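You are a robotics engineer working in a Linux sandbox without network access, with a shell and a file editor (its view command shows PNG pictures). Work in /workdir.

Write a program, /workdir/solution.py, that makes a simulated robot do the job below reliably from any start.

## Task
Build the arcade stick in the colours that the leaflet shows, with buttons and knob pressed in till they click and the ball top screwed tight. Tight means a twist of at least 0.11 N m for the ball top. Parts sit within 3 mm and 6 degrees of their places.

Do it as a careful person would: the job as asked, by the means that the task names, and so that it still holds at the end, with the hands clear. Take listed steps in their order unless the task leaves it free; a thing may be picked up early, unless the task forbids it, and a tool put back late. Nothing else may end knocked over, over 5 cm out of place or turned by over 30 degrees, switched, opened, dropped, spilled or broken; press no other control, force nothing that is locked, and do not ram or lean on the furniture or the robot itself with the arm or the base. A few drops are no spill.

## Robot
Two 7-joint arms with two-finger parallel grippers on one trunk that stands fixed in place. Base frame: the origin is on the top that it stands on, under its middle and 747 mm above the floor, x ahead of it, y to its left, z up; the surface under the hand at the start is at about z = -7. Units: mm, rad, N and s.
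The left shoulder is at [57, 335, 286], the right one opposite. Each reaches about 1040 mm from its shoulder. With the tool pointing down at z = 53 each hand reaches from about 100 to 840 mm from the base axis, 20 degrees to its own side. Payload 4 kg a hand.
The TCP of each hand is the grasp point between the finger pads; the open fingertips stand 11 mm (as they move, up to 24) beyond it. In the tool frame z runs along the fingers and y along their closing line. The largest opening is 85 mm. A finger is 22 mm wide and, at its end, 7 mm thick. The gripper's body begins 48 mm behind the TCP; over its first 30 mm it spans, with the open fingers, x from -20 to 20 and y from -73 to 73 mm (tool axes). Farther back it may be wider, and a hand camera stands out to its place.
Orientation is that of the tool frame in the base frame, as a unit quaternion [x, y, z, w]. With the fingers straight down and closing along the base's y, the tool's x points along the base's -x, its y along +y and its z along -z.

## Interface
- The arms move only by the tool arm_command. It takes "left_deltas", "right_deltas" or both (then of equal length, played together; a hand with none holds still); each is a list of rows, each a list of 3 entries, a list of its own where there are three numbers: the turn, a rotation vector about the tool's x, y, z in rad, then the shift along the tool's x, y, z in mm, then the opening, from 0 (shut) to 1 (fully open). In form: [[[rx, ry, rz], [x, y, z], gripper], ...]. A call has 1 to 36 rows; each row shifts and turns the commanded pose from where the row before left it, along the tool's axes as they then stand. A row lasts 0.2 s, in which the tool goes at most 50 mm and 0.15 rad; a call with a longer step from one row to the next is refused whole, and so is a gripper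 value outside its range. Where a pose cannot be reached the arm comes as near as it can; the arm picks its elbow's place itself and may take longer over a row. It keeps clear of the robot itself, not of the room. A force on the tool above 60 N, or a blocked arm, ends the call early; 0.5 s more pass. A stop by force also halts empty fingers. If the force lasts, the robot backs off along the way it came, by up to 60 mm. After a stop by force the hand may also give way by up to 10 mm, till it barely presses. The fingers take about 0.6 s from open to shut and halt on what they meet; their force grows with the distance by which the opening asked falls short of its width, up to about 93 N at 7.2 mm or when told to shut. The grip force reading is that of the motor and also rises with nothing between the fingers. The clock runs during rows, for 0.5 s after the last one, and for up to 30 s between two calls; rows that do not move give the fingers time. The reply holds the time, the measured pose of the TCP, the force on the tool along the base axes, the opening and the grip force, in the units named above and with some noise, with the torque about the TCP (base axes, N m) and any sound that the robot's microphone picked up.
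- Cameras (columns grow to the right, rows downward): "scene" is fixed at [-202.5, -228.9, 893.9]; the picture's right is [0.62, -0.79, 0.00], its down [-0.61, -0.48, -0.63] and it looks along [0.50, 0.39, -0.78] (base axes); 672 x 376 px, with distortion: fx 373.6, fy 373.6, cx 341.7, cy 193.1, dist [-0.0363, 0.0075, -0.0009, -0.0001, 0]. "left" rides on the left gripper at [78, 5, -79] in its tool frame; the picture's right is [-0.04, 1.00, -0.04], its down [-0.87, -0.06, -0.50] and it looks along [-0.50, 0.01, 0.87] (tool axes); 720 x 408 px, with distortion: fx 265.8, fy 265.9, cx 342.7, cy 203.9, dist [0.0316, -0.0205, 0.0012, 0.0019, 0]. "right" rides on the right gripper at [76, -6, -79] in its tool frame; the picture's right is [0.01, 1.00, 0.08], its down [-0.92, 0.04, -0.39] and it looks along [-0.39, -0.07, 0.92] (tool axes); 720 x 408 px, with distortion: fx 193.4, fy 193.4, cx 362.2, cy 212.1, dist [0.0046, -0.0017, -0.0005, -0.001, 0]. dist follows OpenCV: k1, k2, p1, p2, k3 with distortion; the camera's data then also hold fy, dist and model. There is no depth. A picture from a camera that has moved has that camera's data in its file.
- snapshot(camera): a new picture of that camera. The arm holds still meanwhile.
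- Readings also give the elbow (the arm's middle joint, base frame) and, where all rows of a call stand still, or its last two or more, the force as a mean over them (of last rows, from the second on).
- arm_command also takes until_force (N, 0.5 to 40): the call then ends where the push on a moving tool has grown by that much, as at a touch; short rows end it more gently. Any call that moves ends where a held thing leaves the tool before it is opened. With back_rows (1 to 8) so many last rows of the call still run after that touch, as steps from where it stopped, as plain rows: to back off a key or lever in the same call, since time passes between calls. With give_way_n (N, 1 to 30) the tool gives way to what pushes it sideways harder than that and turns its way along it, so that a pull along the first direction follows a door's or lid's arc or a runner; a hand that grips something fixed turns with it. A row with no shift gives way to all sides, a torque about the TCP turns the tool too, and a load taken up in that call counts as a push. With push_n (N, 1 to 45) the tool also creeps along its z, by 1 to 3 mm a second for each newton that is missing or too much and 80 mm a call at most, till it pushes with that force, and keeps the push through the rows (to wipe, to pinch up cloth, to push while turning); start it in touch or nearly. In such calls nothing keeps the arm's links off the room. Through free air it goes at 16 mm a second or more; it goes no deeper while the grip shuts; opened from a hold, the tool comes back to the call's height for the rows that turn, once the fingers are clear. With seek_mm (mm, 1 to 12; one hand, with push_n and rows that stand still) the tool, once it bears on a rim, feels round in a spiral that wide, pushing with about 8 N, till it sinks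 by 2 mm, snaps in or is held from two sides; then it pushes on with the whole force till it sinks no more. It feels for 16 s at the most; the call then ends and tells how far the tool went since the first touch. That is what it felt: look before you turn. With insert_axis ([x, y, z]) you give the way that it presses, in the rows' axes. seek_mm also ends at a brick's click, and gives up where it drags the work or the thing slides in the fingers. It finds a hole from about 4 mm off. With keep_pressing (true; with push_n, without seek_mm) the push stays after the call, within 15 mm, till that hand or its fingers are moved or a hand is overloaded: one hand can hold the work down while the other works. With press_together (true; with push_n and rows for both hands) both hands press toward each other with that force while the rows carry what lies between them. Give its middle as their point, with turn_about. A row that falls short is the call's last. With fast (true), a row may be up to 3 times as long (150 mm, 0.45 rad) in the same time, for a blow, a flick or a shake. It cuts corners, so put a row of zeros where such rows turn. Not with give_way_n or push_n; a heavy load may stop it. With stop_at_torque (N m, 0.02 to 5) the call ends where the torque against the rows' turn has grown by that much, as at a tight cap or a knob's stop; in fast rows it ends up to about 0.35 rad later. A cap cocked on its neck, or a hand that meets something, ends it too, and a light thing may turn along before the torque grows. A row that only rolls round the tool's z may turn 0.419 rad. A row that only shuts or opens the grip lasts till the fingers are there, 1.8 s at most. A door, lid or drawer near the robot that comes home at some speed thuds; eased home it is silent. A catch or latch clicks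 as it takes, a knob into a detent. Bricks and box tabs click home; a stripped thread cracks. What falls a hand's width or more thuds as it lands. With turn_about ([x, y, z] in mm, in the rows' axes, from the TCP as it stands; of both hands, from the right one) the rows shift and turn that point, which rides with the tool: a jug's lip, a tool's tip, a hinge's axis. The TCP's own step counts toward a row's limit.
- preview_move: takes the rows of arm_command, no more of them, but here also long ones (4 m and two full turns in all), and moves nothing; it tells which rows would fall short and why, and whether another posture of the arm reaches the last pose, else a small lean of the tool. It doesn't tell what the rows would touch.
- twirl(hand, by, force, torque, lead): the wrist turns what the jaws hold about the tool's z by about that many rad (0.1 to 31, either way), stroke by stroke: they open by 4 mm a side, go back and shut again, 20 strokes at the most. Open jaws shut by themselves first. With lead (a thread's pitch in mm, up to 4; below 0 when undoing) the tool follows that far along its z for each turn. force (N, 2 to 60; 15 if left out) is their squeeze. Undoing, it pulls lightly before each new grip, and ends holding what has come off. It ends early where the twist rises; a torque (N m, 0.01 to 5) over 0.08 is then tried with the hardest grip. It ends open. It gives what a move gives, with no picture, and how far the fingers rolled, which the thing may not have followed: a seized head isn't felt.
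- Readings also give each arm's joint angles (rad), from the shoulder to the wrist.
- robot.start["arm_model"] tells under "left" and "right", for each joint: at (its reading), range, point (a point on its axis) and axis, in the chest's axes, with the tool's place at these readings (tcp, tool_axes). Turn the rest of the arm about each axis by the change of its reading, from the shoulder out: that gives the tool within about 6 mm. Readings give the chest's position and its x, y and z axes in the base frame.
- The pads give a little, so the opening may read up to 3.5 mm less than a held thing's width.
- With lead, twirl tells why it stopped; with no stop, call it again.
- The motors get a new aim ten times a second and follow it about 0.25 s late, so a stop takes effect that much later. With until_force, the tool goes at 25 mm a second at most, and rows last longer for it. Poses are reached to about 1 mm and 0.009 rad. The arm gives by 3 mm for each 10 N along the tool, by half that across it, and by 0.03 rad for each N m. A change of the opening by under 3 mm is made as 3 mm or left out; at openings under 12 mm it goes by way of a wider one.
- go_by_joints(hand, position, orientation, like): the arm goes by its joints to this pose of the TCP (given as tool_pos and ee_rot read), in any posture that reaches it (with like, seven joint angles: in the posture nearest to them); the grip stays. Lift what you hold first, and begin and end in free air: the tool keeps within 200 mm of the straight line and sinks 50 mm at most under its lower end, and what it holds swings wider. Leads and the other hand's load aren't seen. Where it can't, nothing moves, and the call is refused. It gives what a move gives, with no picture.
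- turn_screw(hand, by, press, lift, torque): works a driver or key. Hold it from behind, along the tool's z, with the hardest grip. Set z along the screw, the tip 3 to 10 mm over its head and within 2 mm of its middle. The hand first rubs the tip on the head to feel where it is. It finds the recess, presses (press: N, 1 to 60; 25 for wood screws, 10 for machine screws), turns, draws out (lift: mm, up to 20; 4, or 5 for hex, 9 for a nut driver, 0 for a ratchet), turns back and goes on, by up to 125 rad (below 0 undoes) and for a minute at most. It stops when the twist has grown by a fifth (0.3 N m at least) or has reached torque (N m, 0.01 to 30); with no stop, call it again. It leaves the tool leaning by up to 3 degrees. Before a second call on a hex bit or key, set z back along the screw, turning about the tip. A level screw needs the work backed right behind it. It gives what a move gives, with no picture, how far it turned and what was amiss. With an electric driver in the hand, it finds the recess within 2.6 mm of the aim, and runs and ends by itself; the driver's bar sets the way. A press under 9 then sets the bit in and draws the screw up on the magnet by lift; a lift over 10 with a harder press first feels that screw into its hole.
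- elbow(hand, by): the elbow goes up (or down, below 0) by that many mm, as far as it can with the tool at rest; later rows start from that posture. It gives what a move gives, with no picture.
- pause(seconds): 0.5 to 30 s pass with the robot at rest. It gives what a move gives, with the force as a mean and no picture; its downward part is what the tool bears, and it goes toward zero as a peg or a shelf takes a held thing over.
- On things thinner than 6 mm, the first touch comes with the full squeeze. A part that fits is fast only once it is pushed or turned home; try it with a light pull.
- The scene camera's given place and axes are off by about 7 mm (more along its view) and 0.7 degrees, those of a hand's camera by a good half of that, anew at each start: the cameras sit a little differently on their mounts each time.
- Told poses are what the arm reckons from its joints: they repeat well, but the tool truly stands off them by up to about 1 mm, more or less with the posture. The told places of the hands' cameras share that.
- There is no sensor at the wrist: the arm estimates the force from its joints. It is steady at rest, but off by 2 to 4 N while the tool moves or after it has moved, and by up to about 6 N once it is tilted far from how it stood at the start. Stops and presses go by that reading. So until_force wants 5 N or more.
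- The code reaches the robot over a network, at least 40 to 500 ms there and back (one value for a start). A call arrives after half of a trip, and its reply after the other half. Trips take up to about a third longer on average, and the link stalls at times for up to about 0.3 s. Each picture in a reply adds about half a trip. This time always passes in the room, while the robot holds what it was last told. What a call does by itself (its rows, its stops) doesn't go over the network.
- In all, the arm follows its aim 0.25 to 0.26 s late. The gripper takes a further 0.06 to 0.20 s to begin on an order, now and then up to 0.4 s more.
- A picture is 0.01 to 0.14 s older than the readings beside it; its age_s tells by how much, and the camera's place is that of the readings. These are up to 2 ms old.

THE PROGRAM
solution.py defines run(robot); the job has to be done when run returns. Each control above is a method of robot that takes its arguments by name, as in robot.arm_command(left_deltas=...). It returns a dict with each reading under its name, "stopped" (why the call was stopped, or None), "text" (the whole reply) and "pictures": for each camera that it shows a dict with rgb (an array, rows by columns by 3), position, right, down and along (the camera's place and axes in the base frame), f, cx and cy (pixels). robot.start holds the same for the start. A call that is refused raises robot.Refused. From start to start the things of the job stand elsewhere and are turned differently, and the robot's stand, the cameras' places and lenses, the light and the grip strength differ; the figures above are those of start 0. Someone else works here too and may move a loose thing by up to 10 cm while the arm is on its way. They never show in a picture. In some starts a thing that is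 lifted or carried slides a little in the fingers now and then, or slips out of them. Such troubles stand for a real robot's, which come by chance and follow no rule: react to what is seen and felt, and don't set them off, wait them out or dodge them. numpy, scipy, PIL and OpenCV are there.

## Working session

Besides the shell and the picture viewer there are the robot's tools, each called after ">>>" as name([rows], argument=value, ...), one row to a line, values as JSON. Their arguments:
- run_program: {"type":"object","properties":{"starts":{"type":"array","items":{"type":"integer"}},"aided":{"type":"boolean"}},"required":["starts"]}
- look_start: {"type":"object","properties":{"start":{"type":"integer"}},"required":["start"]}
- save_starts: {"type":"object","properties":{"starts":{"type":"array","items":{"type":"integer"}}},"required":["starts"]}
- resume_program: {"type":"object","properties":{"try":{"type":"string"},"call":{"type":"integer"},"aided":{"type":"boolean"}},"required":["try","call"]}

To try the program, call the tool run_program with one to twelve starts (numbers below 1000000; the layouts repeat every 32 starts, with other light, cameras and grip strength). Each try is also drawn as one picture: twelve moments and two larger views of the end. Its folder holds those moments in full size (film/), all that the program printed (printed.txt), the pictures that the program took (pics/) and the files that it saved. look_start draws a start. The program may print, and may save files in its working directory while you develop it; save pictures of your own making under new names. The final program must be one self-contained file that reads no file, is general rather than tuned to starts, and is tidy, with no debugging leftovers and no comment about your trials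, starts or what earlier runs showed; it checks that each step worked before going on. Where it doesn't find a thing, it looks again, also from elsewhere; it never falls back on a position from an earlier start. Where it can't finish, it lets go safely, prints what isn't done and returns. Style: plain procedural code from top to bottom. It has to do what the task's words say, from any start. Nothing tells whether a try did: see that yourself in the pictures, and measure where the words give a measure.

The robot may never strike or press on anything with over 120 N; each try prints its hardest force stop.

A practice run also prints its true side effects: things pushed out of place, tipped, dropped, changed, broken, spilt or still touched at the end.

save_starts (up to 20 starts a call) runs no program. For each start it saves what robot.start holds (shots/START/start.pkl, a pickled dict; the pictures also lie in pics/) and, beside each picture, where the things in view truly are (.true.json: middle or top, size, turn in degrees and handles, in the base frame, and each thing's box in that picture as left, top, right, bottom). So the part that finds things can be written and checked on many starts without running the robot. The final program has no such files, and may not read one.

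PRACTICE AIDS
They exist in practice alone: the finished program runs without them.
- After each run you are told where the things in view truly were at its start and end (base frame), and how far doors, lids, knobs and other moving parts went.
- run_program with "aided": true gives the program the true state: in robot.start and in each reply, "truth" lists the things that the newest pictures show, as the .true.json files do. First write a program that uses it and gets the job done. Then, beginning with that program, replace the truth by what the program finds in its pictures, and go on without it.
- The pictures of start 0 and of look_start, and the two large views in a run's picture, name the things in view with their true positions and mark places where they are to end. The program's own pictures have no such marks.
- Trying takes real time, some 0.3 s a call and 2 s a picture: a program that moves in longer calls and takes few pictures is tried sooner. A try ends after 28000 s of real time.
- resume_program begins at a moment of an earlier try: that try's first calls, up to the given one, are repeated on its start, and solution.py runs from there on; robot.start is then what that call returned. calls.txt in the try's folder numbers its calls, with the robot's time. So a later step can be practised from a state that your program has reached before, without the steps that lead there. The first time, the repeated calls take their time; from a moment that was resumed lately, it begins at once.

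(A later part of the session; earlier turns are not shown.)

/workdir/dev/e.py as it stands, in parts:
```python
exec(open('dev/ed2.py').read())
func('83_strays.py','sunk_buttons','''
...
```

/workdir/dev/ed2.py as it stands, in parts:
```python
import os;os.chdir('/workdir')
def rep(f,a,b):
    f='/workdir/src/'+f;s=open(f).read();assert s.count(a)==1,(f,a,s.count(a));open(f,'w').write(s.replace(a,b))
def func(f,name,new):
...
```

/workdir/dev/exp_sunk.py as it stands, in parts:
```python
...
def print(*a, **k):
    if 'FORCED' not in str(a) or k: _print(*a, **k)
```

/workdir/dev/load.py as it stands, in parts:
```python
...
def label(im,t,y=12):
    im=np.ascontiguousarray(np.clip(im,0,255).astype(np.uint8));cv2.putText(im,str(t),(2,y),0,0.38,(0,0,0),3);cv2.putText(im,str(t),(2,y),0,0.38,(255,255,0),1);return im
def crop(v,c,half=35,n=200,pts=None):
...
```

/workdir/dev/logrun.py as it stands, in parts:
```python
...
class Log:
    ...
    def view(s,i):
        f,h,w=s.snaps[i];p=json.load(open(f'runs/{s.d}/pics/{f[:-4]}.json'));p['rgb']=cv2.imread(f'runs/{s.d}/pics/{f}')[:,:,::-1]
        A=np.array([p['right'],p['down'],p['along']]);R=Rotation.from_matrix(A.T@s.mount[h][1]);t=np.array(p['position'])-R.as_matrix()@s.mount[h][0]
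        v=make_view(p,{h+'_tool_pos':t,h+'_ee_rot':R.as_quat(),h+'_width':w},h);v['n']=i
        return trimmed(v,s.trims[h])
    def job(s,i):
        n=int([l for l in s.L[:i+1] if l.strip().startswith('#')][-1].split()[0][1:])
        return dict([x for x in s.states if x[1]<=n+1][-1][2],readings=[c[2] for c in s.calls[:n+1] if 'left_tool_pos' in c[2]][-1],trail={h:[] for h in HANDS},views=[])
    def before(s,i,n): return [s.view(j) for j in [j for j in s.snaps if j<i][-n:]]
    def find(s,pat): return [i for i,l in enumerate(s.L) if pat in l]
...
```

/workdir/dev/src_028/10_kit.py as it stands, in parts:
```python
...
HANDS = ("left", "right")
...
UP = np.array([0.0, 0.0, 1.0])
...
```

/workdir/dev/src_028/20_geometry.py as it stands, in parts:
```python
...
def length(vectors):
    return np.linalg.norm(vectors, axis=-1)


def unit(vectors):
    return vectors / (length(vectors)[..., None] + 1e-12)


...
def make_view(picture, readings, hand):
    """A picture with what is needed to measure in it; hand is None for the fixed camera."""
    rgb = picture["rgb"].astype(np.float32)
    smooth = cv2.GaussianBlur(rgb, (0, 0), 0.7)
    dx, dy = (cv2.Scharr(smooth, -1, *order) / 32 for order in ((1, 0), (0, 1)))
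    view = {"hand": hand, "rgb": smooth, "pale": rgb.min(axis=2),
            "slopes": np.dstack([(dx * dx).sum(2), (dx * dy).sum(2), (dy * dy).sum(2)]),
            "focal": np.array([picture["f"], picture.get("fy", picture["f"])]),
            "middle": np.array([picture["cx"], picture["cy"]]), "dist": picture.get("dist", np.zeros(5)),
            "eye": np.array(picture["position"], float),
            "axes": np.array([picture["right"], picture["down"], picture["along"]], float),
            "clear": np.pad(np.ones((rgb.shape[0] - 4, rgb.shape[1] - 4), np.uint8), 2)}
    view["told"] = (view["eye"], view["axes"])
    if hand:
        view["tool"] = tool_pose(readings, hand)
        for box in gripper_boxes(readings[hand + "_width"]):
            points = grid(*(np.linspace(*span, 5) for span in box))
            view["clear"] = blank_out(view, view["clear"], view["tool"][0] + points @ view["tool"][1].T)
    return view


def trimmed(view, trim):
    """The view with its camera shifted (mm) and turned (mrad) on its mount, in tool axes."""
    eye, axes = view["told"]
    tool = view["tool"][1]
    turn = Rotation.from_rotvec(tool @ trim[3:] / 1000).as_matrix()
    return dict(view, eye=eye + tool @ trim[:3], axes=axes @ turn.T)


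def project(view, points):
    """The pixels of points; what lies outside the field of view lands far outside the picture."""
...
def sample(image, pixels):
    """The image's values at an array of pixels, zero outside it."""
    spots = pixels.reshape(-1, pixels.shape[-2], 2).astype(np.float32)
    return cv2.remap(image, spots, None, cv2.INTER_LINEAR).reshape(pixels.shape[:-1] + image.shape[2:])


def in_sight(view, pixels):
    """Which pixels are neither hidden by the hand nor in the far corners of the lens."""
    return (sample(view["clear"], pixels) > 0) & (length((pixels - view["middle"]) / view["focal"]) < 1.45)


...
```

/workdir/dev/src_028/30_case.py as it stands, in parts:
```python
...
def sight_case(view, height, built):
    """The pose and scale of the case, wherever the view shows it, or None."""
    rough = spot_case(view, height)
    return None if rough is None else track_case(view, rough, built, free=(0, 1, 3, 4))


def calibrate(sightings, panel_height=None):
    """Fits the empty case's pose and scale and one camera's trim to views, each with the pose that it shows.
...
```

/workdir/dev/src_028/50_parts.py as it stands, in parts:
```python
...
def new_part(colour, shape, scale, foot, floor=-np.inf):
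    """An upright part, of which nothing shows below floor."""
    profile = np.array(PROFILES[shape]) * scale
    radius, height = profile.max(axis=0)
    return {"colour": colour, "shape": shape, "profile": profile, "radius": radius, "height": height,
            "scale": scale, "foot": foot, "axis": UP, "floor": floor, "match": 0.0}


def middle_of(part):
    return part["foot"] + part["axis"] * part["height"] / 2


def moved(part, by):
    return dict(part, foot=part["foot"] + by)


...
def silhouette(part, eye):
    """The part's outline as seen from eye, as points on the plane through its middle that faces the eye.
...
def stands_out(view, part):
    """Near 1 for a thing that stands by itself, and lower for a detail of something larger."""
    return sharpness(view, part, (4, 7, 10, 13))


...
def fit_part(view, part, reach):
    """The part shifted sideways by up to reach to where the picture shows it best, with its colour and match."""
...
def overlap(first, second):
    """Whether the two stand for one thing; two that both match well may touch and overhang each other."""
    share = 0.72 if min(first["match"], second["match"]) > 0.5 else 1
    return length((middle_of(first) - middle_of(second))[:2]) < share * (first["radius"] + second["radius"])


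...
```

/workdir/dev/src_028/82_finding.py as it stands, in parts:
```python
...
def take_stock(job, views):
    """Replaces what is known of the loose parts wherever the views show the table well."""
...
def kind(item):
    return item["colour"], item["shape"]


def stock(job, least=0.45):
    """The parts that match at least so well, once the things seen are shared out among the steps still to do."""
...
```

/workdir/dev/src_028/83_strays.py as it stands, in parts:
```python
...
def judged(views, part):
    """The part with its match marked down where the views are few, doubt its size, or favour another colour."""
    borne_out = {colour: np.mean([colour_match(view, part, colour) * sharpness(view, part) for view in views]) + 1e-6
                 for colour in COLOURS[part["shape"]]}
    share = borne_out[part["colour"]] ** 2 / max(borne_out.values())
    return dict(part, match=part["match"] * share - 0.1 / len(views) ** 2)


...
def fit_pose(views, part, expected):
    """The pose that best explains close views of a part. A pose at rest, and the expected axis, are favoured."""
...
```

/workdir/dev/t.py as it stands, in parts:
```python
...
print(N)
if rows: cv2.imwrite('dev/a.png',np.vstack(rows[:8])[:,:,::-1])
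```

```bash
cd /workdir && awk '/> press_home/{p=1} /> do_step/{p=0} p' runs/029_start335/log.txt | grep -v -E "follow_case|snap |File|~~|return|raise" | cut -c1-170 | head -90
```

```text
  > press_home {place=0 colour=orange shape=small}
    #100 go_by r  [226.8, 372.6, 121.5] F [0.5, 1.2, -0.5] w 33.7 T 0.06 t 281.7  
    #102 arm_c r  [226.9, 372.5, 89.4] F [1.4, 0.6, 0.2] w 0.0 T 0.0 t 284.6  
    #103 arm_c r {until_force=30} [227.1, 373.5, 75.3] F [-1.2, -9.0, 26.3] w 0.0 T 0.05 t 289.5  
    #104 arm_c r  [227.1, 373.6, 75.1] F [-1.5, -9.8, 27.9] w 0.0 T 0.03 t 290.7  
    #106 arm_c r  [226.3, 371.8, 92.8] F [1.5, 1.9, -2.3] w 0.0 T 0.11 t 293.2  
    #107 arm_c r  [226.6, 372.0, 133.4] F [0.7, 1.6, -0.9] w 85.1 T 0.02 t 294.8  
  > press_home {place=1 colour=black shape=small}
    #120 go_by r  [226.2, 403.8, 122.8] F [0.6, 1.2, -1.6] w 34.8 T 0.07 t 329.2  
    #122 arm_c r  [226.0, 404.0, 90.3] F [1.8, 0.4, -0.7] w 0.0 T 0.11 t 331.9  
    #123 arm_c r {until_force=30} [226.2, 404.2, 77.3] F [1.3, 1.1, 1.6] w 0.0 T 0.01 t 336.9  stopped in row 19 (right hand): TOUCH
    #124 arm_c r  [226.2, 404.2, 77.2] F [1.1, 0.9, 3.0] w 0.0 T 0.0 t 338.1  
    #125 arm_c r  [226.2, 404.2, 77.2] F [1.0, 0.3, 4.0] w 0.0 T 0.01 t 339.4  
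    #126 arm_c r  [226.2, 404.2, 77.1] F [0.7, -1.1, 6.5] w 0.0 T 0.0 t 340.6  
    #127 arm_c r  [226.2, 404.2, 77.1] F [0.5, -1.7, 7.7] w 0.0 T 0.0 t 341.8  
    #128 arm_c r  [226.2, 404.2, 77.1] F [0.2, -3.1, 10.1] w 0.0 T 0.0 t 342.9  
    #129 arm_c r  [226.2, 404.2, 77.0] F [0.1, -3.7, 11.2] w 0.0 T 0.0 t 344.1  
    #130 arm_c r  [226.2, 404.2, 77.0] F [-0.2, -5.1, 13.3] w 0.0 T 0.0 t 345.3  
    #131 arm_c r  [226.3, 404.2, 77.0] F [-0.3, -5.9, 14.8] w 0.0 T -0.01 t 346.5  
    #132 arm_c r  [226.3, 404.2, 76.9] F [-0.5, -6.5, 15.9] w 0.0 T -0.01 t 347.7  
    #133 arm_c r  [226.3, 404.2, 76.9] F [-0.7, -7.8, 18.3] w 0.0 T -0.01 t 348.9  
    #134 arm_c r  [226.3, 404.3, 76.9] F [-0.8, -8.6, 19.4] w 0.0 T -0.02 t 350.1  
    #135 arm_c r  [226.3, 404.3, 76.8] F [-1.1, -9.9, 21.8] w 0.0 T -0.02 t 351.4  
    #136 arm_c r  [226.3, 404.3, 76.8] F [-1.4, -10.7, 23.1] w 0.0 T -0.02 t 352.6  
    #137 arm_c r  [226.3, 404.3, 76.8] F [-1.5, -11.3, 24.2] w 0.0 T -0.02 t 353.8  
    #138 arm_c r  [226.5, 404.4, 76.5] F [-1.8, -12.4, 26.4] w 0.0 T -0.03 t 354.9  
    #139 arm_c r  [226.6, 404.5, 76.3] F [-1.8, -12.9, 27.4] w 0.0 T -0.03 t 356.2  
    #140 arm_c r  [226.6, 404.6, 76.2] F [-2.0, -13.9, 28.9] w 0.0 T -0.03 t 357.4  
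    #142 arm_c r  [226.5, 403.4, 94.3] F [2.1, 2.8, -1.8] w 0.0 T 0.04 t 360.0  
    #143 arm_c r  [226.3, 403.3, 135.0] F [1.4, 0.7, -1.4] w 85.1 T 0.0 t 361.3  
  > press_home {place=2 colour=black shape=small}
    > park left
      #160 go_by l  [59.7, 662.9, 356.8] F [1.3, -1.0, 0.9] w 34.8 T -0.05 t 404.3  
    #161 go_by r  [365.4, -541.0, 336.8] F [2.1, 1.0, 0.1] w 85.1 T -0.07 t 407.9  
    #162 go_by r  [442.8, -184.1, 312.4] F [1.3, 0.0, 0.4] w 85.1 T -0.08 t 411.2  
    #163 go_by r  [168.0, 103.6, 284.8] F [0.5, 0.7, 0.4] w 85.1 T 0.0 t 414.6  
    #164 go_by r  [230.4, 438.7, 123.0] F [0.5, 1.5, -1.1] w 85.1 T 0.02 t 418.5  
    #166 arm_c r  [230.2, 438.6, 90.0] F [1.1, 0.7, 0.9] w 0.0 T 0.06 t 421.3  
    #167 arm_c r {until_force=30} [230.0, 439.8, 76.6] F [-2.6, -12.0, 23.5] w 0.0 T 0.0 t 426.0  
    #168 arm_c r  [230.0, 439.8, 76.6] F [-3.0, -13.4, 25.7] w 0.0 T -0.01 t 427.2  
    #169 arm_c r  [230.0, 439.9, 76.5] F [-3.0, -13.7, 26.7] w 0.0 T -0.01 t 428.4  
    #170 arm_c r  [230.0, 440.0, 76.3] F [-3.0, -14.2, 27.5] w 0.0 T -0.01 t 429.5  
    #171 arm_c r  [230.0, 440.1, 76.1] F [-3.4, -14.0, 29.3] w 0.0 T -0.01 t 430.7  
    #172 arm_c r  [229.6, 439.2, 95.4] F [-0.7, 1.7, -2.0] w 0.0 T 0.08 t 432.1  
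    #173 arm_c r  [230.1, 439.3, 136.3] F [-0.1, 2.0, -1.4] w 85.1 T -0.11 t 433.5  
    !! press_home Setback('the part did not click')
  !! do_step TimeoutError('enough')
Traceback (most recent call last):
<run_path>.Setback: the part did not click

During handling of the above exception, another exception occurred:

Traceback (most recent call last):
TimeoutError: enough
real 286.49285221099854 cpu 33.391847879 MB 417
```

```bash
cd /workdir; python3 - <<'E'
import cv2,numpy as np,glob
F=sorted(glob.glob('runs/028_start335/film/*.png'))
ims=[cv2.imread(f) for f in F];print(ims[0].shape);h,w=ims[0].shape[:2]
ims=[cv2.putText(cv2.resize(i[:int(h*.45),int(w*.45):int(w*.75)],(330,280)),f.split('_')[-1][:-4],(3,15),0,.5,(0,255,255),1) for i,f in zip(ims,F)]
cv2.imwrite('dev/a.png',np.vstack([np.hstack(ims[i:i+4]) for i in (0,4,8)]))
E
```

```text
(400, 640, 3)
```

View /workdir/dev/a.png

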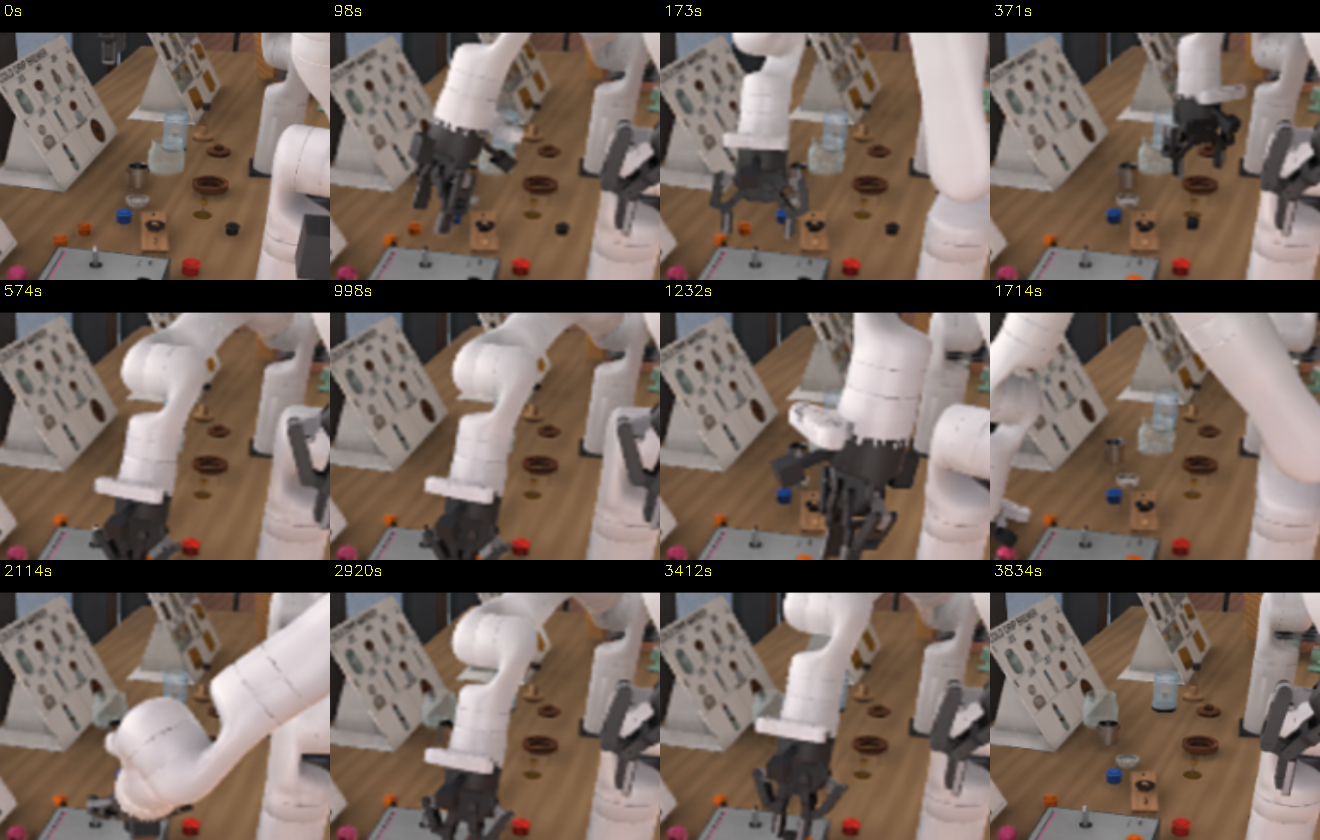

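```bash
cd /workdir && python3 - <<'E'
import cv2,numpy as np,glob,json,os
D='runs/028_start335/'
P=sorted((p for p in os.listdir(D+'pics') if p.endswith('.png') and not p.startswith('000_')),key=lambda p:int(p.split('_')[0]))
T=[l.split()[1] for l in open(D+'calls.txt') if 'snapshot' in l]
sel=[]
for p,t in zip(P,T):
    j=json.load(open(D+'pics/'+p[:-4]+'.json'));e=np.array(j['position'])
    if e[1]<120 and e[2]<200: print(t,p,e.round(),np.round(j['along'],1)); sel.append((p,t))
ims=[cv2.putText(cv2.resize(cv2.imread(D+'pics/'+p),(320,181),interpolation=cv2.INTER_AREA),t,(3,15),0,.5,(0,255,255),1) for p,t in sel][:24]
ims+=[ims[0]*0]*(-len(ims)%4)
cv2.imwrite('dev/a.png',np.vstack([np.hstack(ims[i:i+4]) for i in range(0,len(ims),4)]))
E
```

```text
347.6 155_right.png [329.  13.  94.] [-0.7 -0.  -0.7]
352.4 157_right.png [129. 119.  95.] [ 0.4 -0.6 -0.7]
359.1 159_right.png [152. -80. 127.] [ 0.2  0.4 -0.9]
364.9 162_right.png [200.   4. 163.] [-0.2  0.  -1. ]
1285.2 519_right.png [ 345. -183.   98.] [-0.7 -0.  -0.7]
1289.3 521_right.png [176. -62.  99.] [ 0.2 -0.7 -0.7]
1299.6 525_right.png [ 188. -220.  162.] [ 0.   0.1 -1. ]
1302.6 527_right.png [ 225. -166.  166.] [-0.1 -0.3 -0.9]
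1393.4 552_left.png [ 458. -180.  136.] [-0.6 -0.  -0.8]
1400.2 555_left.png [315. -55. 102.] [ 0.2 -0.8 -0.6]
1412.3 558_left.png [ 262. -282.  103.] [ 0.5  0.6 -0.6]
1419.6 561_left.png [ 357. -180.  173.] [-0. -0. -1.]
1900.3 707_right.png [ 326. -164.   98.] [-0.7 -0.  -0.7]
1904.2 710_right.png [157. -44.  98.] [ 0.2 -0.7 -0.7]
1914.4 713_right.png [ 178. -207.  161.] [ 0.   0.1 -1. ]
1917.8 715_right.png [ 210. -150.  164.] [-0.2 -0.3 -0.9]
2008.1 740_left.png [ 330. -165.  103.] [-0.8 -0.  -0.6]
2017.9 743_left.png [125. -55. 103.] [ 0.4 -0.7 -0.6]
2023.2 745_left.png [ 147. -261.  138.] [ 0.3  0.5 -0.8]
2028.1 747_left.png [ 205. -189.  173.] [-0.1  0.1 -1. ]
2038.6 749_left.png [ 482. -205.  149.] [-0.5 -0.  -0.9]
2044.2 751_left.png [326. -96. 102.] [ 0.4 -0.7 -0.6]
2057.1 754_left.png [ 315. -298.  120.] [ 0.5  0.5 -0.7]
2065.0 757_left.png [ 399. -206.  173.] [-0. -0. -1.]
2167.1 795_left.png [ 233. -136.   96.] [-0.8 -0.  -0.6]
2177.7 797_left.png [ 23. -70. 130.] [ 0.5 -0.4 -0.8]
2184.1 799_left.png [  60. -216.  143.] [ 0.2  0.4 -0.9]
2190.2 801_left.png [ 102. -144.  167.] [-0.  0. -1.]
2294.6 837_left.png [600.   5. 114.] [-0.7 -0.  -0.7]
2299.6 839_left.png [410. 114.  96.] [ 0.4 -0.7 -0.6]
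2309.6 842_left.png [ 417. -118.   97.] [ 0.4  0.7 -0.6]
2320.5 844_left.png [477.   2. 167.] [ 0.  0. -1.]
2493.7 895_right.png [ -5.  85. 125.] [ 0.4  0.3 -0.9]
2637.6 936_right.png [596.   5. 112.] [-0.6 -0.  -0.8]
2643.6 938_right.png [411. 112.  95.] [ 0.4 -0.6 -0.7]
2653.6 941_right.png [ 418. -115.   94.] [ 0.3  0.6 -0.7]
2660.4 943_right.png [475.   4. 163.] [ 0.2  0.1 -1. ]
2834.2 988_right.png [ -5.  85. 127.] [ 0.4  0.3 -0.9]
2978.2 1030_right.png [596.   5. 112.] [-0.6 -0.  -0.8]
2984.1 1032_right.png [410. 112.  94.] [ 0.4 -0.6 -0.7]
2994.3 1035_right.png [ 418. -116.   94.] [ 0.3  0.6 -0.7]
3001.2 1037_right.png [475.   2. 163.] [ 0.2  0.1 -1. ]
3163.0 1077_right.png [290.  84.  95.] [-0.7 -0.  -0.7]
3175.9 1082_right.png [133. -34. 112.] [ 0.1  0.6 -0.8]
3183.6 1085_right.png [160.  74. 163.] [-0.2  0.1 -1. ]
3319.5 1123_right.png [595.   5. 112.] [-0.6 -0.  -0.8]
3325.5 1125_right.png [410. 111.  95.] [ 0.4 -0.6 -0.7]
3335.5 1128_right.png [ 417. -115.   95.] [ 0.3  0.6 -0.7]
3342.2 1130_right.png [475.   3. 163.] [ 0.2  0.1 -1. ]
3514.8 1175_right.png [ -5.  85. 127.] [ 0.4  0.3 -0.9]
3680.5 1219_right.png [596.   4. 114.] [-0.6 -0.  -0.8]
3686.6 1221_right.png [410. 112.  96.] [ 0.4 -0.6 -0.7]
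3696.8 1224_right.png [ 418. -116.   96.] [ 0.3  0.6 -0.7]
3703.8 1226_right.png [475.   3. 165.] [ 0.2  0.1 -1. ]
```

View /workdir/dev/a.png

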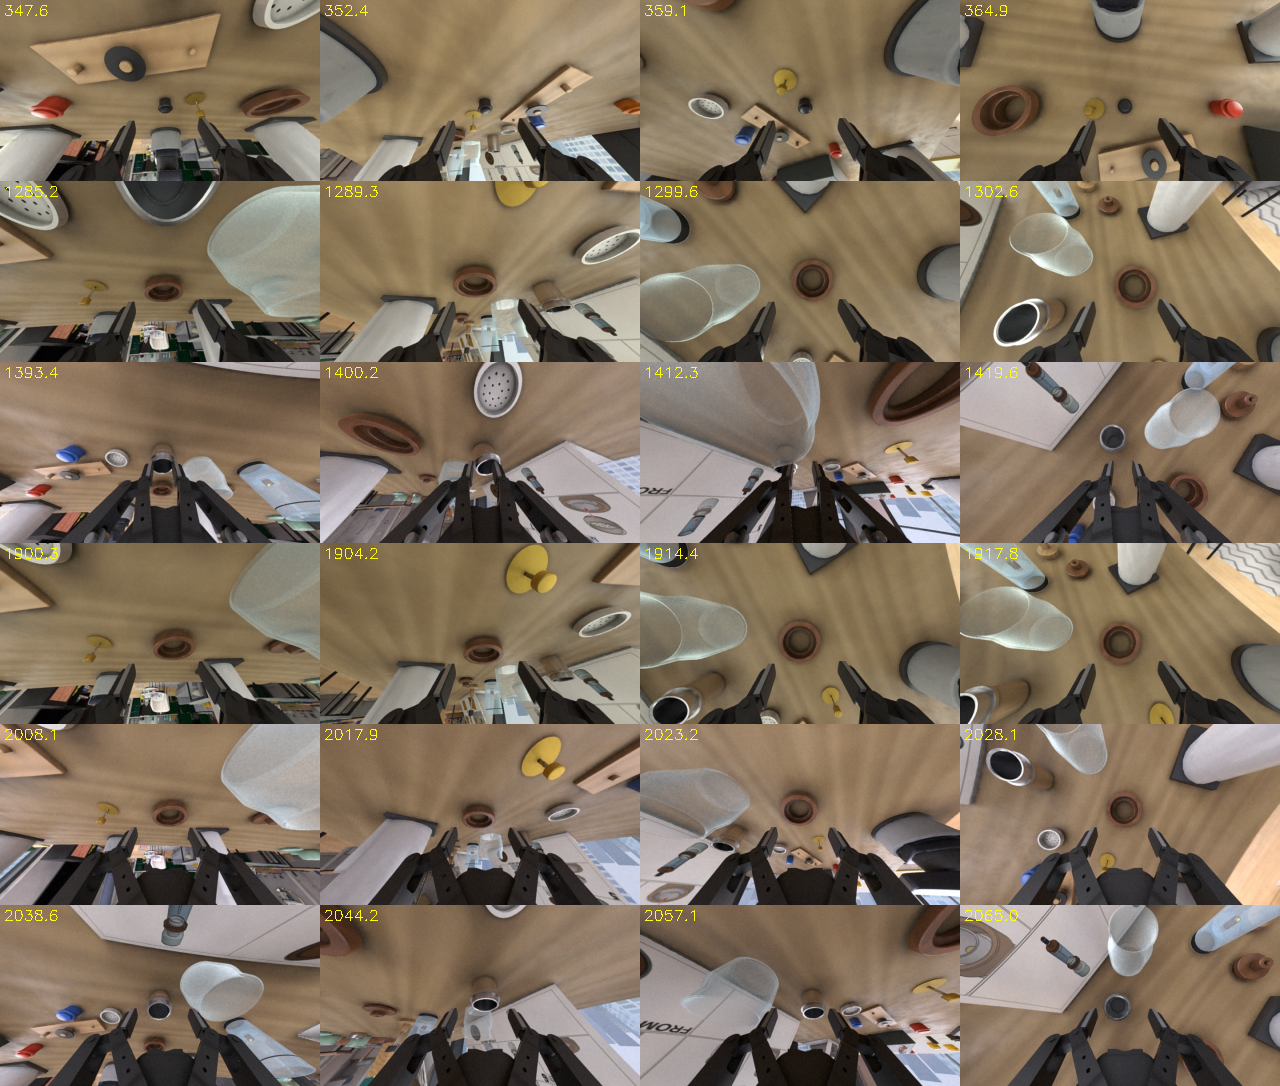

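```bash
cd /workdir && cat > dev/seq.py <<'E'
import cv2,numpy as np,glob,json,os,sys
D='runs/'+sys.argv[1]+'/'
P=sorted((p for p in os.listdir(D+'pics') if p.endswith('.png') and not p.startswith('000_')),key=lambda p:int(p.split('_')[0]))
L=[l.split() for l in open(D+'calls.txt')];s=''.join({'arm_command':'a','go_by_joints':'g','snapshot':'S'}.get(l[3],'?') for l in L)
I=[i for i,c in enumerate(s) if c=='S']
if len(sys.argv)<3:
    for i in range(0,len(s),100): print(i+1,L[i][1],s[i:i+100])
else:
    a,b=int(sys.argv[2]),int(sys.argv[3]);ims=[]
    for p,i in zip(P,I):
        if a<=i<=b and (len(sys.argv)<5 or s[i+1]=='a'):
            j=json.load(open(D+'pics/'+p[:-4]+'.json'));t=f"{i} {s[i:i+7].split('g')[0]} {np.round(j['position']).astype(int)}"
            ims.append(cv2.putText(cv2.resize(cv2.imread(D+'pics/'+p),(320,181),interpolation=cv2.INTER_AREA),t,(3,15),0,.45,(0,255,255),1))
    ims=ims[:28];ims+=[ims[0]*0]*(-len(ims)%4)
    cv2.imwrite('dev/a.png',np.vstack([np.hstack(ims[i:i+4]) for i in range(0,len(ims),4)]))
E
python3 dev/seq.py 028_start339; python3 dev/seq.py 028_start339 170 560 a
```

```text
1 7.7 gggSgSgSgSgSgSggSgSgSgSgSgSgSgSgSgSgSaaaagggggSgSgSgSgSgSgSaaaagSgSaaaagSaaaagSaaaagSaaaagSaaaagSaaa
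101 257.7 agSaaaagSaaaagSaaaagSaaaagSaaaagSaaaagSaaaagSaaaaagSaaaagSggSggSgSggSggSgSggSgSgSgSgSgSgSggSggSggSgS
201 548.5 gSggSggSgSgSgSgSgSgggSgSgSgSgSgSggSggSgSaaaaaagSgSggSgSgSggSggSgSaaaaaagSgSggSgSgSggSggSgSaaaaaagSgS
301 865.1 ggSgSgSggSggSgSaaaaaagSgSggSgSgSgSgSggSggSggSgSgSgSgSgSggSgSgSggSgSggSggSgSgSgSgSgSgggSgSgSgSgSgSggS
401 1205.5 ggSgggSgggSggSgSgSgSgSgSggSggSgSgSgSgSgSggSgSgSgSggSgSaaaaaggaaaaagSgSgggSgSgSgSgSggggSaaaaagaaaaagS
501 1552.2 gSgSgSgSgSgSgSaaaagSaaaagSaaaaggggggSaaaagSaaaagSaaaagSaaaagSaaaagSaaaagSaaaagSaaaaagSaaaagSaaaagSaa
601 1826.4 aagSaaaagSaaaagSaaaagSaaaagggSaaaaggSaaaagggggSaaaagSaaaaggSaaaagSaaaaggggSaaaaggggSaaaaagSaaaagSaaa
701 2065.0 aggSaaaaagSaaaagSaaaagSaaaagSgSggggSaaaagSaaaagSaaagSgSgSaaaagSaaaagSgSgSa??aaaaaaaaaaaaaagggg
```

View /workdir/dev/a.png

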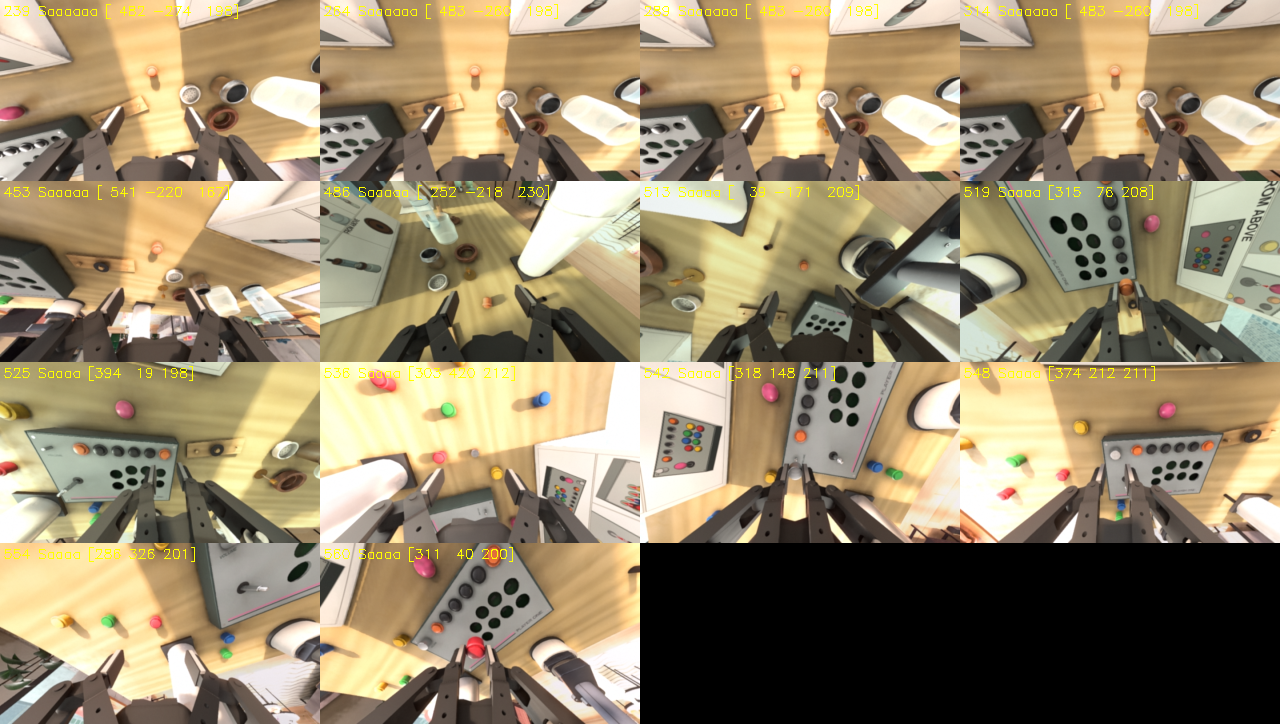

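```bash
cd /workdir && cat > dev/fin.py <<'E'
# views of a final-build run, recalibrated offline
class Fin(Log):
    def __init__(s,d):
        s.d=d;D='runs/'+d+'/'
        P=sorted((p for p in os.listdir(D+'pics') if p.endswith('.png') and not p.startswith('000_')),key=lambda p:int(p.split('_')[0]))
        s.seq=''.join({'arm_command':'a','go_by_joints':'g','snapshot':'S'}.get(l.split()[3],'?') for l in open(D+'calls.txt'))
        I=[i for i,c in enumerate(s.seq) if c=='S'];s.snaps={i:(p,p.split('_')[1][:-4],85) for i,p in zip(I,P)}
        S=s.S=pickle.load(open(f'shots/{int(d.split("start")[1])}/start.pkl','rb'));s.mount={}
        for h in HANDS:
            v=make_view(S['pictures'][h],S,h);t,R=v['tool'];s.mount[h]=((v['eye']-t)@R,v['axes']@R)
        s.trims=dict.fromkeys(HANDS,np.zeros(6));trims={}
        for end in [m.start() for m in re.finditer('Saaaa',s.seq)][:2]:
            V=s.before(end,6);V=[v for v in V if v['hand']==V[-1]['hand']]
            sg=[(v,sight_case(v,45,())) for v in V];s.case,trims[V[-1]['hand']],w=calibrate([x for x in sg if x[1] is not None]);print(s.case.round(2),round(w,2))
        s.trims=trims;s.table=s.case[2]-50*s.case[4]
E
python3 dev/seq.py 028_start339 225 265
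```

```text
(no output)
```

View /workdir/dev/a.png

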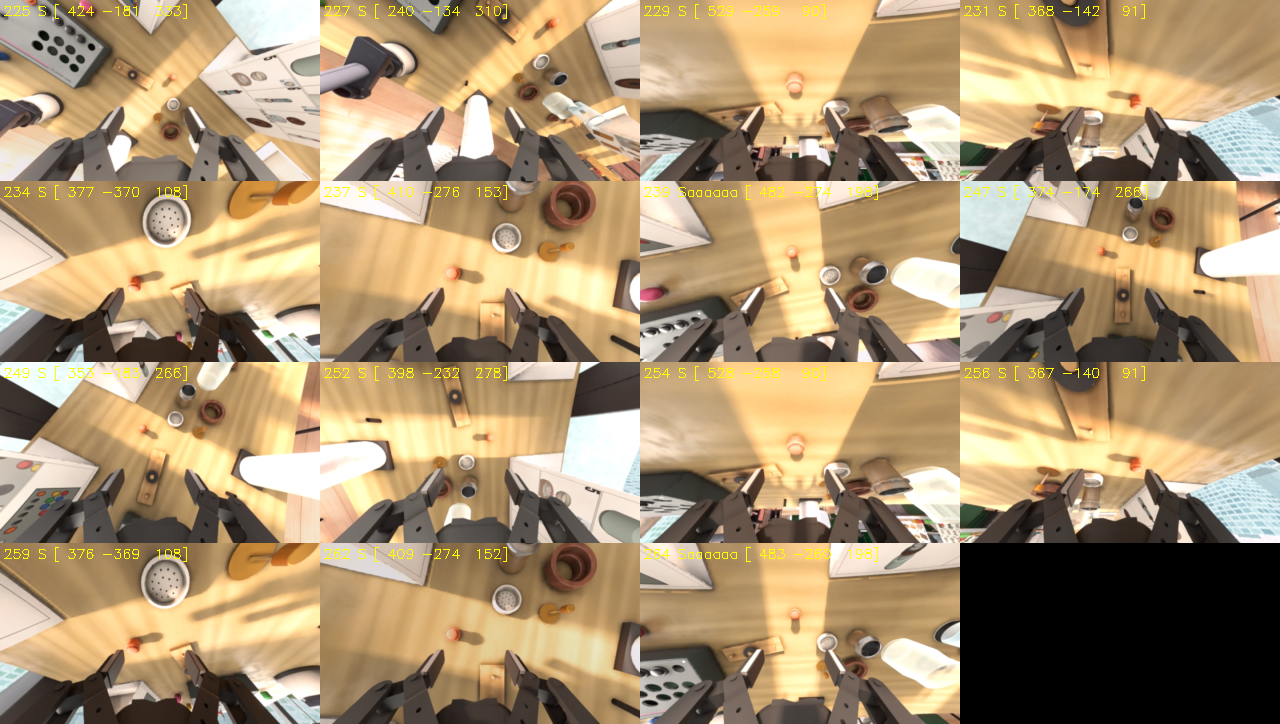

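>>> save_starts(starts=[339,324,335,321,322])

```text
shots/339: start.pkl, pics/000_scene.true.json, pics/000_right.true.json, pics/000_left.true.json
shots/324: start.pkl, pics/000_scene.true.json, pics/000_right.true.json, pics/000_left.true.json
shots/335: start.pkl, pics/000_scene.true.json, pics/000_right.true.json, pics/000_left.true.json
shots/321: start.pkl, pics/000_scene.true.json, pics/000_right.true.json, pics/000_left.true.json
shots/322: start.pkl, pics/000_scene.true.json, pics/000_right.true.json, pics/000_left.true.json
```

```bash
cd /workdir && cat dev/load.py | head -40; cat dev/stocktest.py; cat > dev/t.py <<'E'
exec(open('dev/load.py').read()); exec(open('dev/logrun.py').read()); exec(open('dev/fin.py').read())
g=Fin('028_start339')
p=new_part('orange','small',g.case[4],np.array([444,-261,g.table]))
ims=[]
for i in g.snaps:
    if i>240 or 30<i<150: continue
    v=g.view(i)
    if in_sight(v,project(v,middle_of(p)[None]))[0] and unit(v['eye']-p['foot'])[2]>0.55:
        f=fit_part(v,p,3);f2=fit_part(v,p,14)
        px=sample(v['rgb'],project(v,np.array([middle_of(f)+UP*8,f['foot']+[-30,-5,0],f['foot']+[30,0,0]])))
        print(i,v['hand'][0],round(unit(v['eye']-p['foot'])[2],2),round(f['match'],2),round(f2['match'],2),(f2['foot']-p['foot']).round()[:2],round(stands_out(v,f),2),px.round().astype(int).tolist())
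        ims.append(label(crop(v,middle_of(p),55,180,silhouette(f2,v['eye'])),str(i)))
ims=ims[:28];ims+=[ims[0]*0]*(-len(ims)%7)
cv2.imwrite('dev/a.png',np.vstack([np.hstack(ims[i:i+7]) for i in range(0,len(ims),7)])[:,:,::-1])
E
python3 dev/t.py
```

```text
import glob,pickle,json,time,sys,os
os.chdir('/workdir')
for _f in sorted(glob.glob('/workdir/src/[0-9]*.py')): exec(compile(open(_f).read(),_f,'exec'))
np.set_printoptions(precision=2,suppress=True,linewidth=170)
def sheet(ims,k,name='/workdir/dev/a.png'):
    ims=[np.clip(i,0,255).astype(np.uint8) for i in ims]
    while len(ims)%k: ims.append(ims[0]*0)
    cv2.imwrite(name,np.vstack([np.hstack(ims[i:i+k]) for i in range(0,len(ims),k)])[:,:,::-1])
def label(im,t,y=12):
    im=np.ascontiguousarray(np.clip(im,0,255).astype(np.uint8));cv2.putText(im,str(t),(2,y),0,0.38,(0,0,0),3);cv2.putText(im,str(t),(2,y),0,0.38,(255,255,0),1);return im
def crop(v,c,half=35,n=200,pts=None):
    c=np.array(c,float);D=length(c-v['eye']);d=unit(c-v['eye']);r=unit(np.cross(d,UP));u=np.cross(r,d)
    a,b=np.meshgrid(np.linspace(-half,half,n),np.linspace(half,-half,n))
    im=sample(v['rgb'],project(v,c+a[...,None]*r+b[...,None]*u)).astype(np.uint8)
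    if pts is not None:
        for q in pts.reshape(-1,3)-v['eye']:
            x,y=round((n-1)/2*(1+q@r/(q@d)*D/half)),round((n-1)/2*(1-q@u/(q@d)*D/half))
            if 0<=x<n and 0<=y<n: im[y,x]=(0,255,255)
    return im
def old_view(p,w=85):
    h=p['hand'];t,R=p['tool']
    return make_view(p,{h+'_tool_pos':t,h+'_ee_rot':Rotation.from_matrix(R).as_quat(),h+'_width':w},h)
def start_views(s):
    st=pickle.load(open(f'shots/{s}/start.pkl','rb'))
    return [make_view(st['pictures'][h],st,h if h!='scene' else None) for h in ['left','right','scene']]
def truth(s):
    T={}
    for c in ['scene','left','right']:
        for t in json.load(open(f'shots/{s%32}/pics/000_{c}.true.json'))['things']: T[(t['name'],tuple(t['centre']))]=t
    return list(T.values())
def load_run(d):
    calls,states=pickle.load(open(f'runs/{d}/rec.pkl','rb'))
    st=calls[0][2]; last=st; job=states[-1][2]; V=[]
    for n,(name,k,r) in enumerate(calls):
        if 'left_tool_pos' in r: last=r
        for h,p in (r.get('pictures') or {}).items():
            v=make_view(p,last,h if h!='scene' else None); v['n']=n; v['readings']=last
            V.append(trimmed(v,job['trims'][h]) if h!='scene' else v)
    job=dict(job,views=V,readings=last,calls=calls,states=states)
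    return job
exec(open('dev/load.py').read()); exec(open('dev/logrun.py').read())
D=sorted(glob.glob('runs/017*')+glob.glob('runs/02[456]*'))[int(sys.argv[1])::2]
for d in D:
    g=Log(d[5:]);job=g.job(g.find('> do_step')[0]);old=stock(job)
    V=[trimmed(make_view(g.S['pictures'][h],g.S,h),g.trims[h]) for h in HANDS]+[g.view(j) for j in g.snaps if j<g.find('> calibrate_camera')[0]]
    job.update(parts=[],racks=[],built=[]);t=time.time();take_stock(job,V);S=stock(job)
    F=sorted([p for p in job['parts'] if not any(overlap(p,s) for s in S)],key=match_of)[-1:]
    f=lambda p:'%s-%s(%d,%d)%.2f'%(p['colour'],p['shape'],*p['foot'][:2],p['match'])
    print(d[5:],len(old),len(S),'%ds'%(time.time()-t),'low',f(min(S,key=match_of)),'false',*map(f,F),'diff',[f(p) for p in S if not any(kind(o)==kind(p) and length(o['foot']-p['foot'])<5 for o in old)],flush=True)
[245.62  95.61  39.77  -1.48   0.94] 0.13
[245.68  95.42  37.73  -1.48   0.94] 0.13
5 l 0.78 0.35 0.35 [-1. -1.] 0.93 [[233, 178, 119], [161, 144, 94], [225, 202, 129]]
18 r 0.92 0.37 0.38 [-1. -2.] 0.95 [[241, 166, 118], [175, 138, 91], [237, 194, 129]]
20 r 0.99 0.22 0.35 [-10.   1.] 0.9 [[249, 160, 110], [176, 139, 91], [250, 202, 132]]
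26 r 0.62 0.59 0.58 [ 3. -3.] 0.95 [[255, 198, 145], [204, 161, 108], [255, 221, 148]]
28 r 0.82 0.48 0.47 [ 2. -1.] 0.96 [[255, 191, 138], [203, 161, 106], [255, 217, 143]]
157 l 1.0 0.81 0.8 [-0. -0.] 0.95 [[242, 192, 132], [138, 123, 82], [0, 0, 0]]
163 l 0.58 0.68 0.71 [-4. -2.] 0.92 [[224, 158, 104], [151, 136, 93], [221, 189, 123]]
165 l 0.87 0.54 0.57 [-6. -1.] 0.9 [[236, 169, 111], [146, 131, 87], [227, 203, 130]]
186 l 0.83 0.78 0.77 [-0. -1.] 0.97 [[255, 213, 151], [154, 137, 91], [0, 0, 0]]
194 l 0.81 0.62 0.61 [ 1. -1.] 0.93 [[238, 187, 130], [147, 131, 87], [228, 205, 133]]
207 l 0.64 0.67 0.68 [-1. -0.] 0.95 [[253, 177, 113], [175, 156, 104], [249, 224, 144]]
209 l 0.71 0.3 0.3 [-1. -0.] 0.94 [[227, 164, 107], [162, 144, 93], [222, 200, 127]]
223 r 1.0 0.49 0.48 [-4.  0.] 0.92 [[255, 149, 86], [169, 132, 88], [251, 195, 122]]
225 r 0.97 0.31 0.45 [7. 3.] 0.92 [[255, 189, 139], [184, 144, 94], [250, 204, 133]]
227 r 0.81 0.55 0.55 [ 2. -0.] 0.94 [[255, 162, 98], [167, 132, 87], [253, 196, 124]]
229 r 0.76 0.74 0.73 [-1.  0.] 0.97 [[255, 215, 169], [254, 174, 122], [254, 209, 134]]
231 r 0.59 0.61 0.62 [ 1. -2.] 0.78 [[255, 178, 122], [197, 156, 104], [255, 220, 148]]
234 r 0.68 0.61 0.6 [1. 2.] 0.82 [[255, 192, 140], [175, 139, 94], [255, 221, 150]]
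237 r 0.97 0.58 0.58 [0. 1.] 0.96 [[255, 191, 142], [180, 142, 94], [255, 211, 142]]
239 r 0.98 0.54 0.56 [ 2. -0.] 0.93 [[255, 212, 163], [184, 145, 96], [255, 220, 146]]
```

View /workdir/dev/a.png

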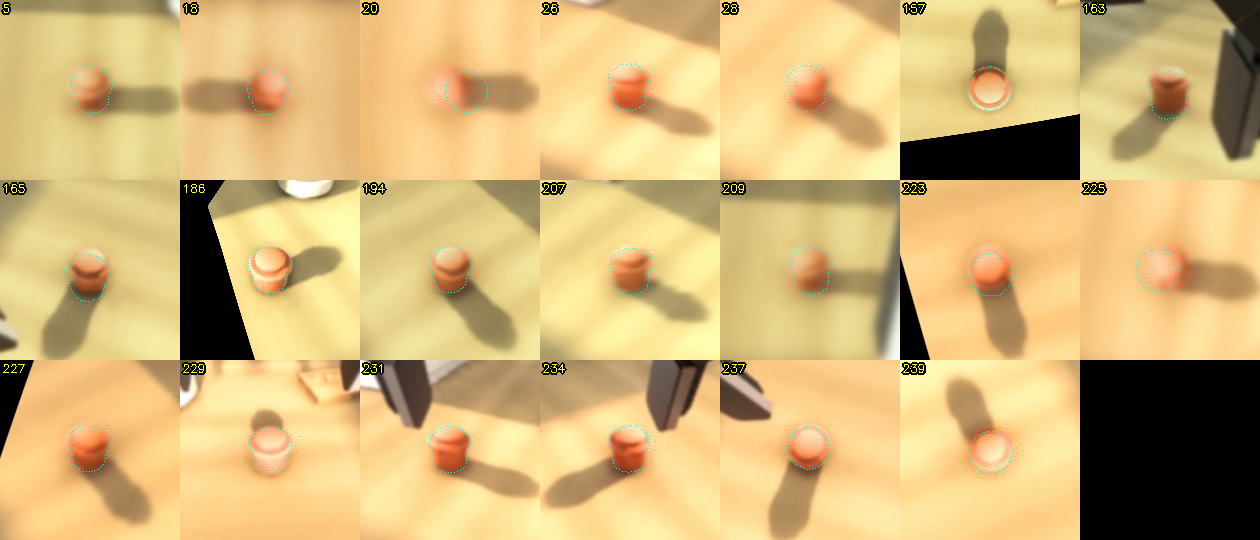

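```bash
cd /workdir && cat > dev/t.py <<'E'
exec(open('dev/ed2.py').read())
rep('20_geometry.py','''    dx, dy = (cv2.Scharr(smooth, -1, *order) / 32 for order in ((1, 0), (0, 1)))
''','''    tint = np.log(cv2.GaussianBlur(rgb, (0, 0), TB) + TO)
    vivid = TL * smooth + TG * (tint - tint.mean(axis=2, keepdims=True))
    dx, dy = (cv2.Scharr(vivid, -1, *order) / 32 for order in ((1, 0), (0, 1)))
''')
open('src/15_tmp.py','w').write("import os\nTG,TB,TO,TL=eval(os.environ.get('T','0,1,40,1'))\n")
E
python3 dev/t.py; cat > dev/t.py <<'E'
exec(open('dev/load.py').read()); exec(open('dev/logrun.py').read()); exec(open('dev/fin.py').read())
g=Fin('028_start339')
p=new_part('orange','small',g.case[4],np.array([444,-261,g.table]),g.table)
for TG,TB,TO,TL in [(0,1,40,1),(300,1,40,1),(500,1,40,1),(500,1.3,60,1),(800,1,80,1),(500,1,60,.7)]:
    m=[fit_part(g.view(i),p,8)['match'] for i in (5,18,20,26,28,209,223,225,227)]
    V=[g.view(i) for i in (229,231,234,237)]
    f=judged(V,fit_pose(V,p,np.zeros(3)));s=judged(V,fit_pose(V,moved(p,np.array([-32,2,0])),np.zeros(3)))
    print(TG,TB,TO,TL,np.round(m,2),'true',f['foot'].round(),f['axis'].round(2),round(f['match'],2),'shadow',round(s['match'],2))
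E
python3 dev/t.py
```

```text
[245.62  95.61  39.77  -1.48   0.94] 0.13
[245.68  95.42  37.73  -1.48   0.94] 0.13
0 1 40 1 [0.35 0.39 0.33 0.59 0.48 0.3  0.49 0.45 0.58] true [ 444. -260.   -8.] [0. 0. 1.] 0.49 shadow 0.35
300 1 40 1 [0.58 0.61 0.49 0.7  0.59 0.52 0.73 0.53 0.75] true [ 445. -261.   -8.] [0. 0. 1.] 0.62 shadow 0.37
500 1 40 1 [0.64 0.67 0.57 0.72 0.61 0.58 0.78 0.59 0.79] true [ 445. -261.   -7.] [0. 0. 1.] 0.66 shadow 0.21
500 1.3 60 1 [0.61 0.63 0.53 0.7  0.59 0.54 0.75 0.54 0.76] true [ 444. -260.   -8.] [0. 0. 1.] 0.63 shadow 0.21
800 1 80 1 [0.67 0.7  0.61 0.73 0.63 0.6  0.8  0.62 0.8 ] true [ 444. -260.   -7.] [0. 0. 1.] 0.67 shadow 0.21
500 1 60 0.7 [0.65 0.67 0.59 0.71 0.61 0.59 0.77 0.6  0.78] true [ 444. -260.   -7.] [0. 0. 1.] 0.65 shadow 0.21
```

```bash
cd /workdir && cat > dev/stock2.py <<'E'
exec(open('dev/load.py').read()); exec(open('dev/logrun.py').read())
cv2.setNumThreads(1)
R={}
for d in sorted(glob.glob('runs/017*')+glob.glob('runs/02[456]*')):
    g=Log(d[5:]);job=g.job(g.find('> do_step')[0])
    V=[trimmed(make_view(g.S['pictures'][h],g.S,h),g.trims[h]) for h in HANDS]+[g.view(j) for j in g.snaps if j<g.find('> calibrate_camera')[0]]
    job.update(parts=[],racks=[],built=[]);take_stock(job,V);R[d[5:]]=(stock(job),job['parts'])
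    pickle.dump(R,open('dev/st_%s.pkl'%sys.argv[1],'wb'))
E
export OMP_NUM_THREADS=1 OPENBLAS_NUM_THREADS=1; (T=0,1,40,1 python3 dev/stock2.py 0 & T=500,1,70,1 python3 dev/stock2.py 1; wait); echo done
```

```text
Still running in the background as job /tmp/bash_jobs.1000/62915f5b9fc7 (pid 4518).
```

```bash
cd /workdir && cat > dev/stcmp.py <<'E'
exec(open('dev/load.py').read())
import collections
A=pickle.load(open('dev/st_0.pkl','rb'))
f=lambda p:'%s-%s(%d,%d)%.2f'%(p['colour'],p['shape'],*p['foot'][:2],p['match'])
for n in sys.argv[1:]:
    B=pickle.load(open(f'dev/st_{n}.pkl','rb'));M=collections.defaultdict(list);F=[]
    for d,(S,P) in B.items():
        for p in S: M[kind(p)].append(p['match'])
        F+=[max([p['match'] for p in P if not any(overlap(p,s) for s in S)],default=0)]
        x=[f(p) for p in S if not any(kind(o)==kind(p) and length(o['foot']-p['foot'])<4 for o in A[d][0])]
        y=[f(p) for p in A[d][0] if not any(kind(o)==kind(p) and length(o['foot']-p['foot'])<4 for o in S)]
        if x or y or len(S)!=18: print(n,d,len(S),x,y)
    print(n,len(B),' | '.join('%s %s %.2f %.2f %.2f'%(k[0][:3],k[1][:3],min(v),np.percentile(v,10),np.median(v)) for k,v in M.items()));print('false',np.sort(F)[-8:],np.median(F))
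E
python3 dev/stcmp.py 0 1
```

```text
0 024_start54 17 [] []
0 46 ora sma 0.57 0.69 0.76 | bla sma 0.64 0.83 0.90 | gre kno 0.65 0.78 0.88 | yel lar 0.49 0.73 0.81 | blu lar 0.77 0.85 0.88 | gre lar 0.68 0.78 0.83 | red lar 0.65 0.79 0.83 | bla sle 0.82 0.88 0.91 | bla was 0.82 0.84 0.89 | pin bal 0.66 0.70 0.80
false [0.57 0.57 0.59 0.59 0.63 0.67 0.67 0.71] 0.5001014471487442
1 024_start42 18 ['orange-small(548,-303)0.71'] ['orange-small(528,-299)0.61']
1 024_start54 18 ['orange-small(272,326)0.72'] []
1 46 ora sma 0.66 0.82 0.89 | bla sma 0.75 0.87 0.91 | gre kno 0.83 0.87 0.90 | yel lar 0.55 0.84 0.90 | blu lar 0.89 0.91 0.93 | gre lar 0.79 0.87 0.91 | red lar 0.76 0.89 0.91 | bla sle 0.82 0.87 0.91 | bla was 0.88 0.89 0.92 | pin bal 0.73 0.82 0.89
false [0.6  0.61 0.64 0.66 0.67 0.67 0.71 0.73] 0.5437087836600414
```

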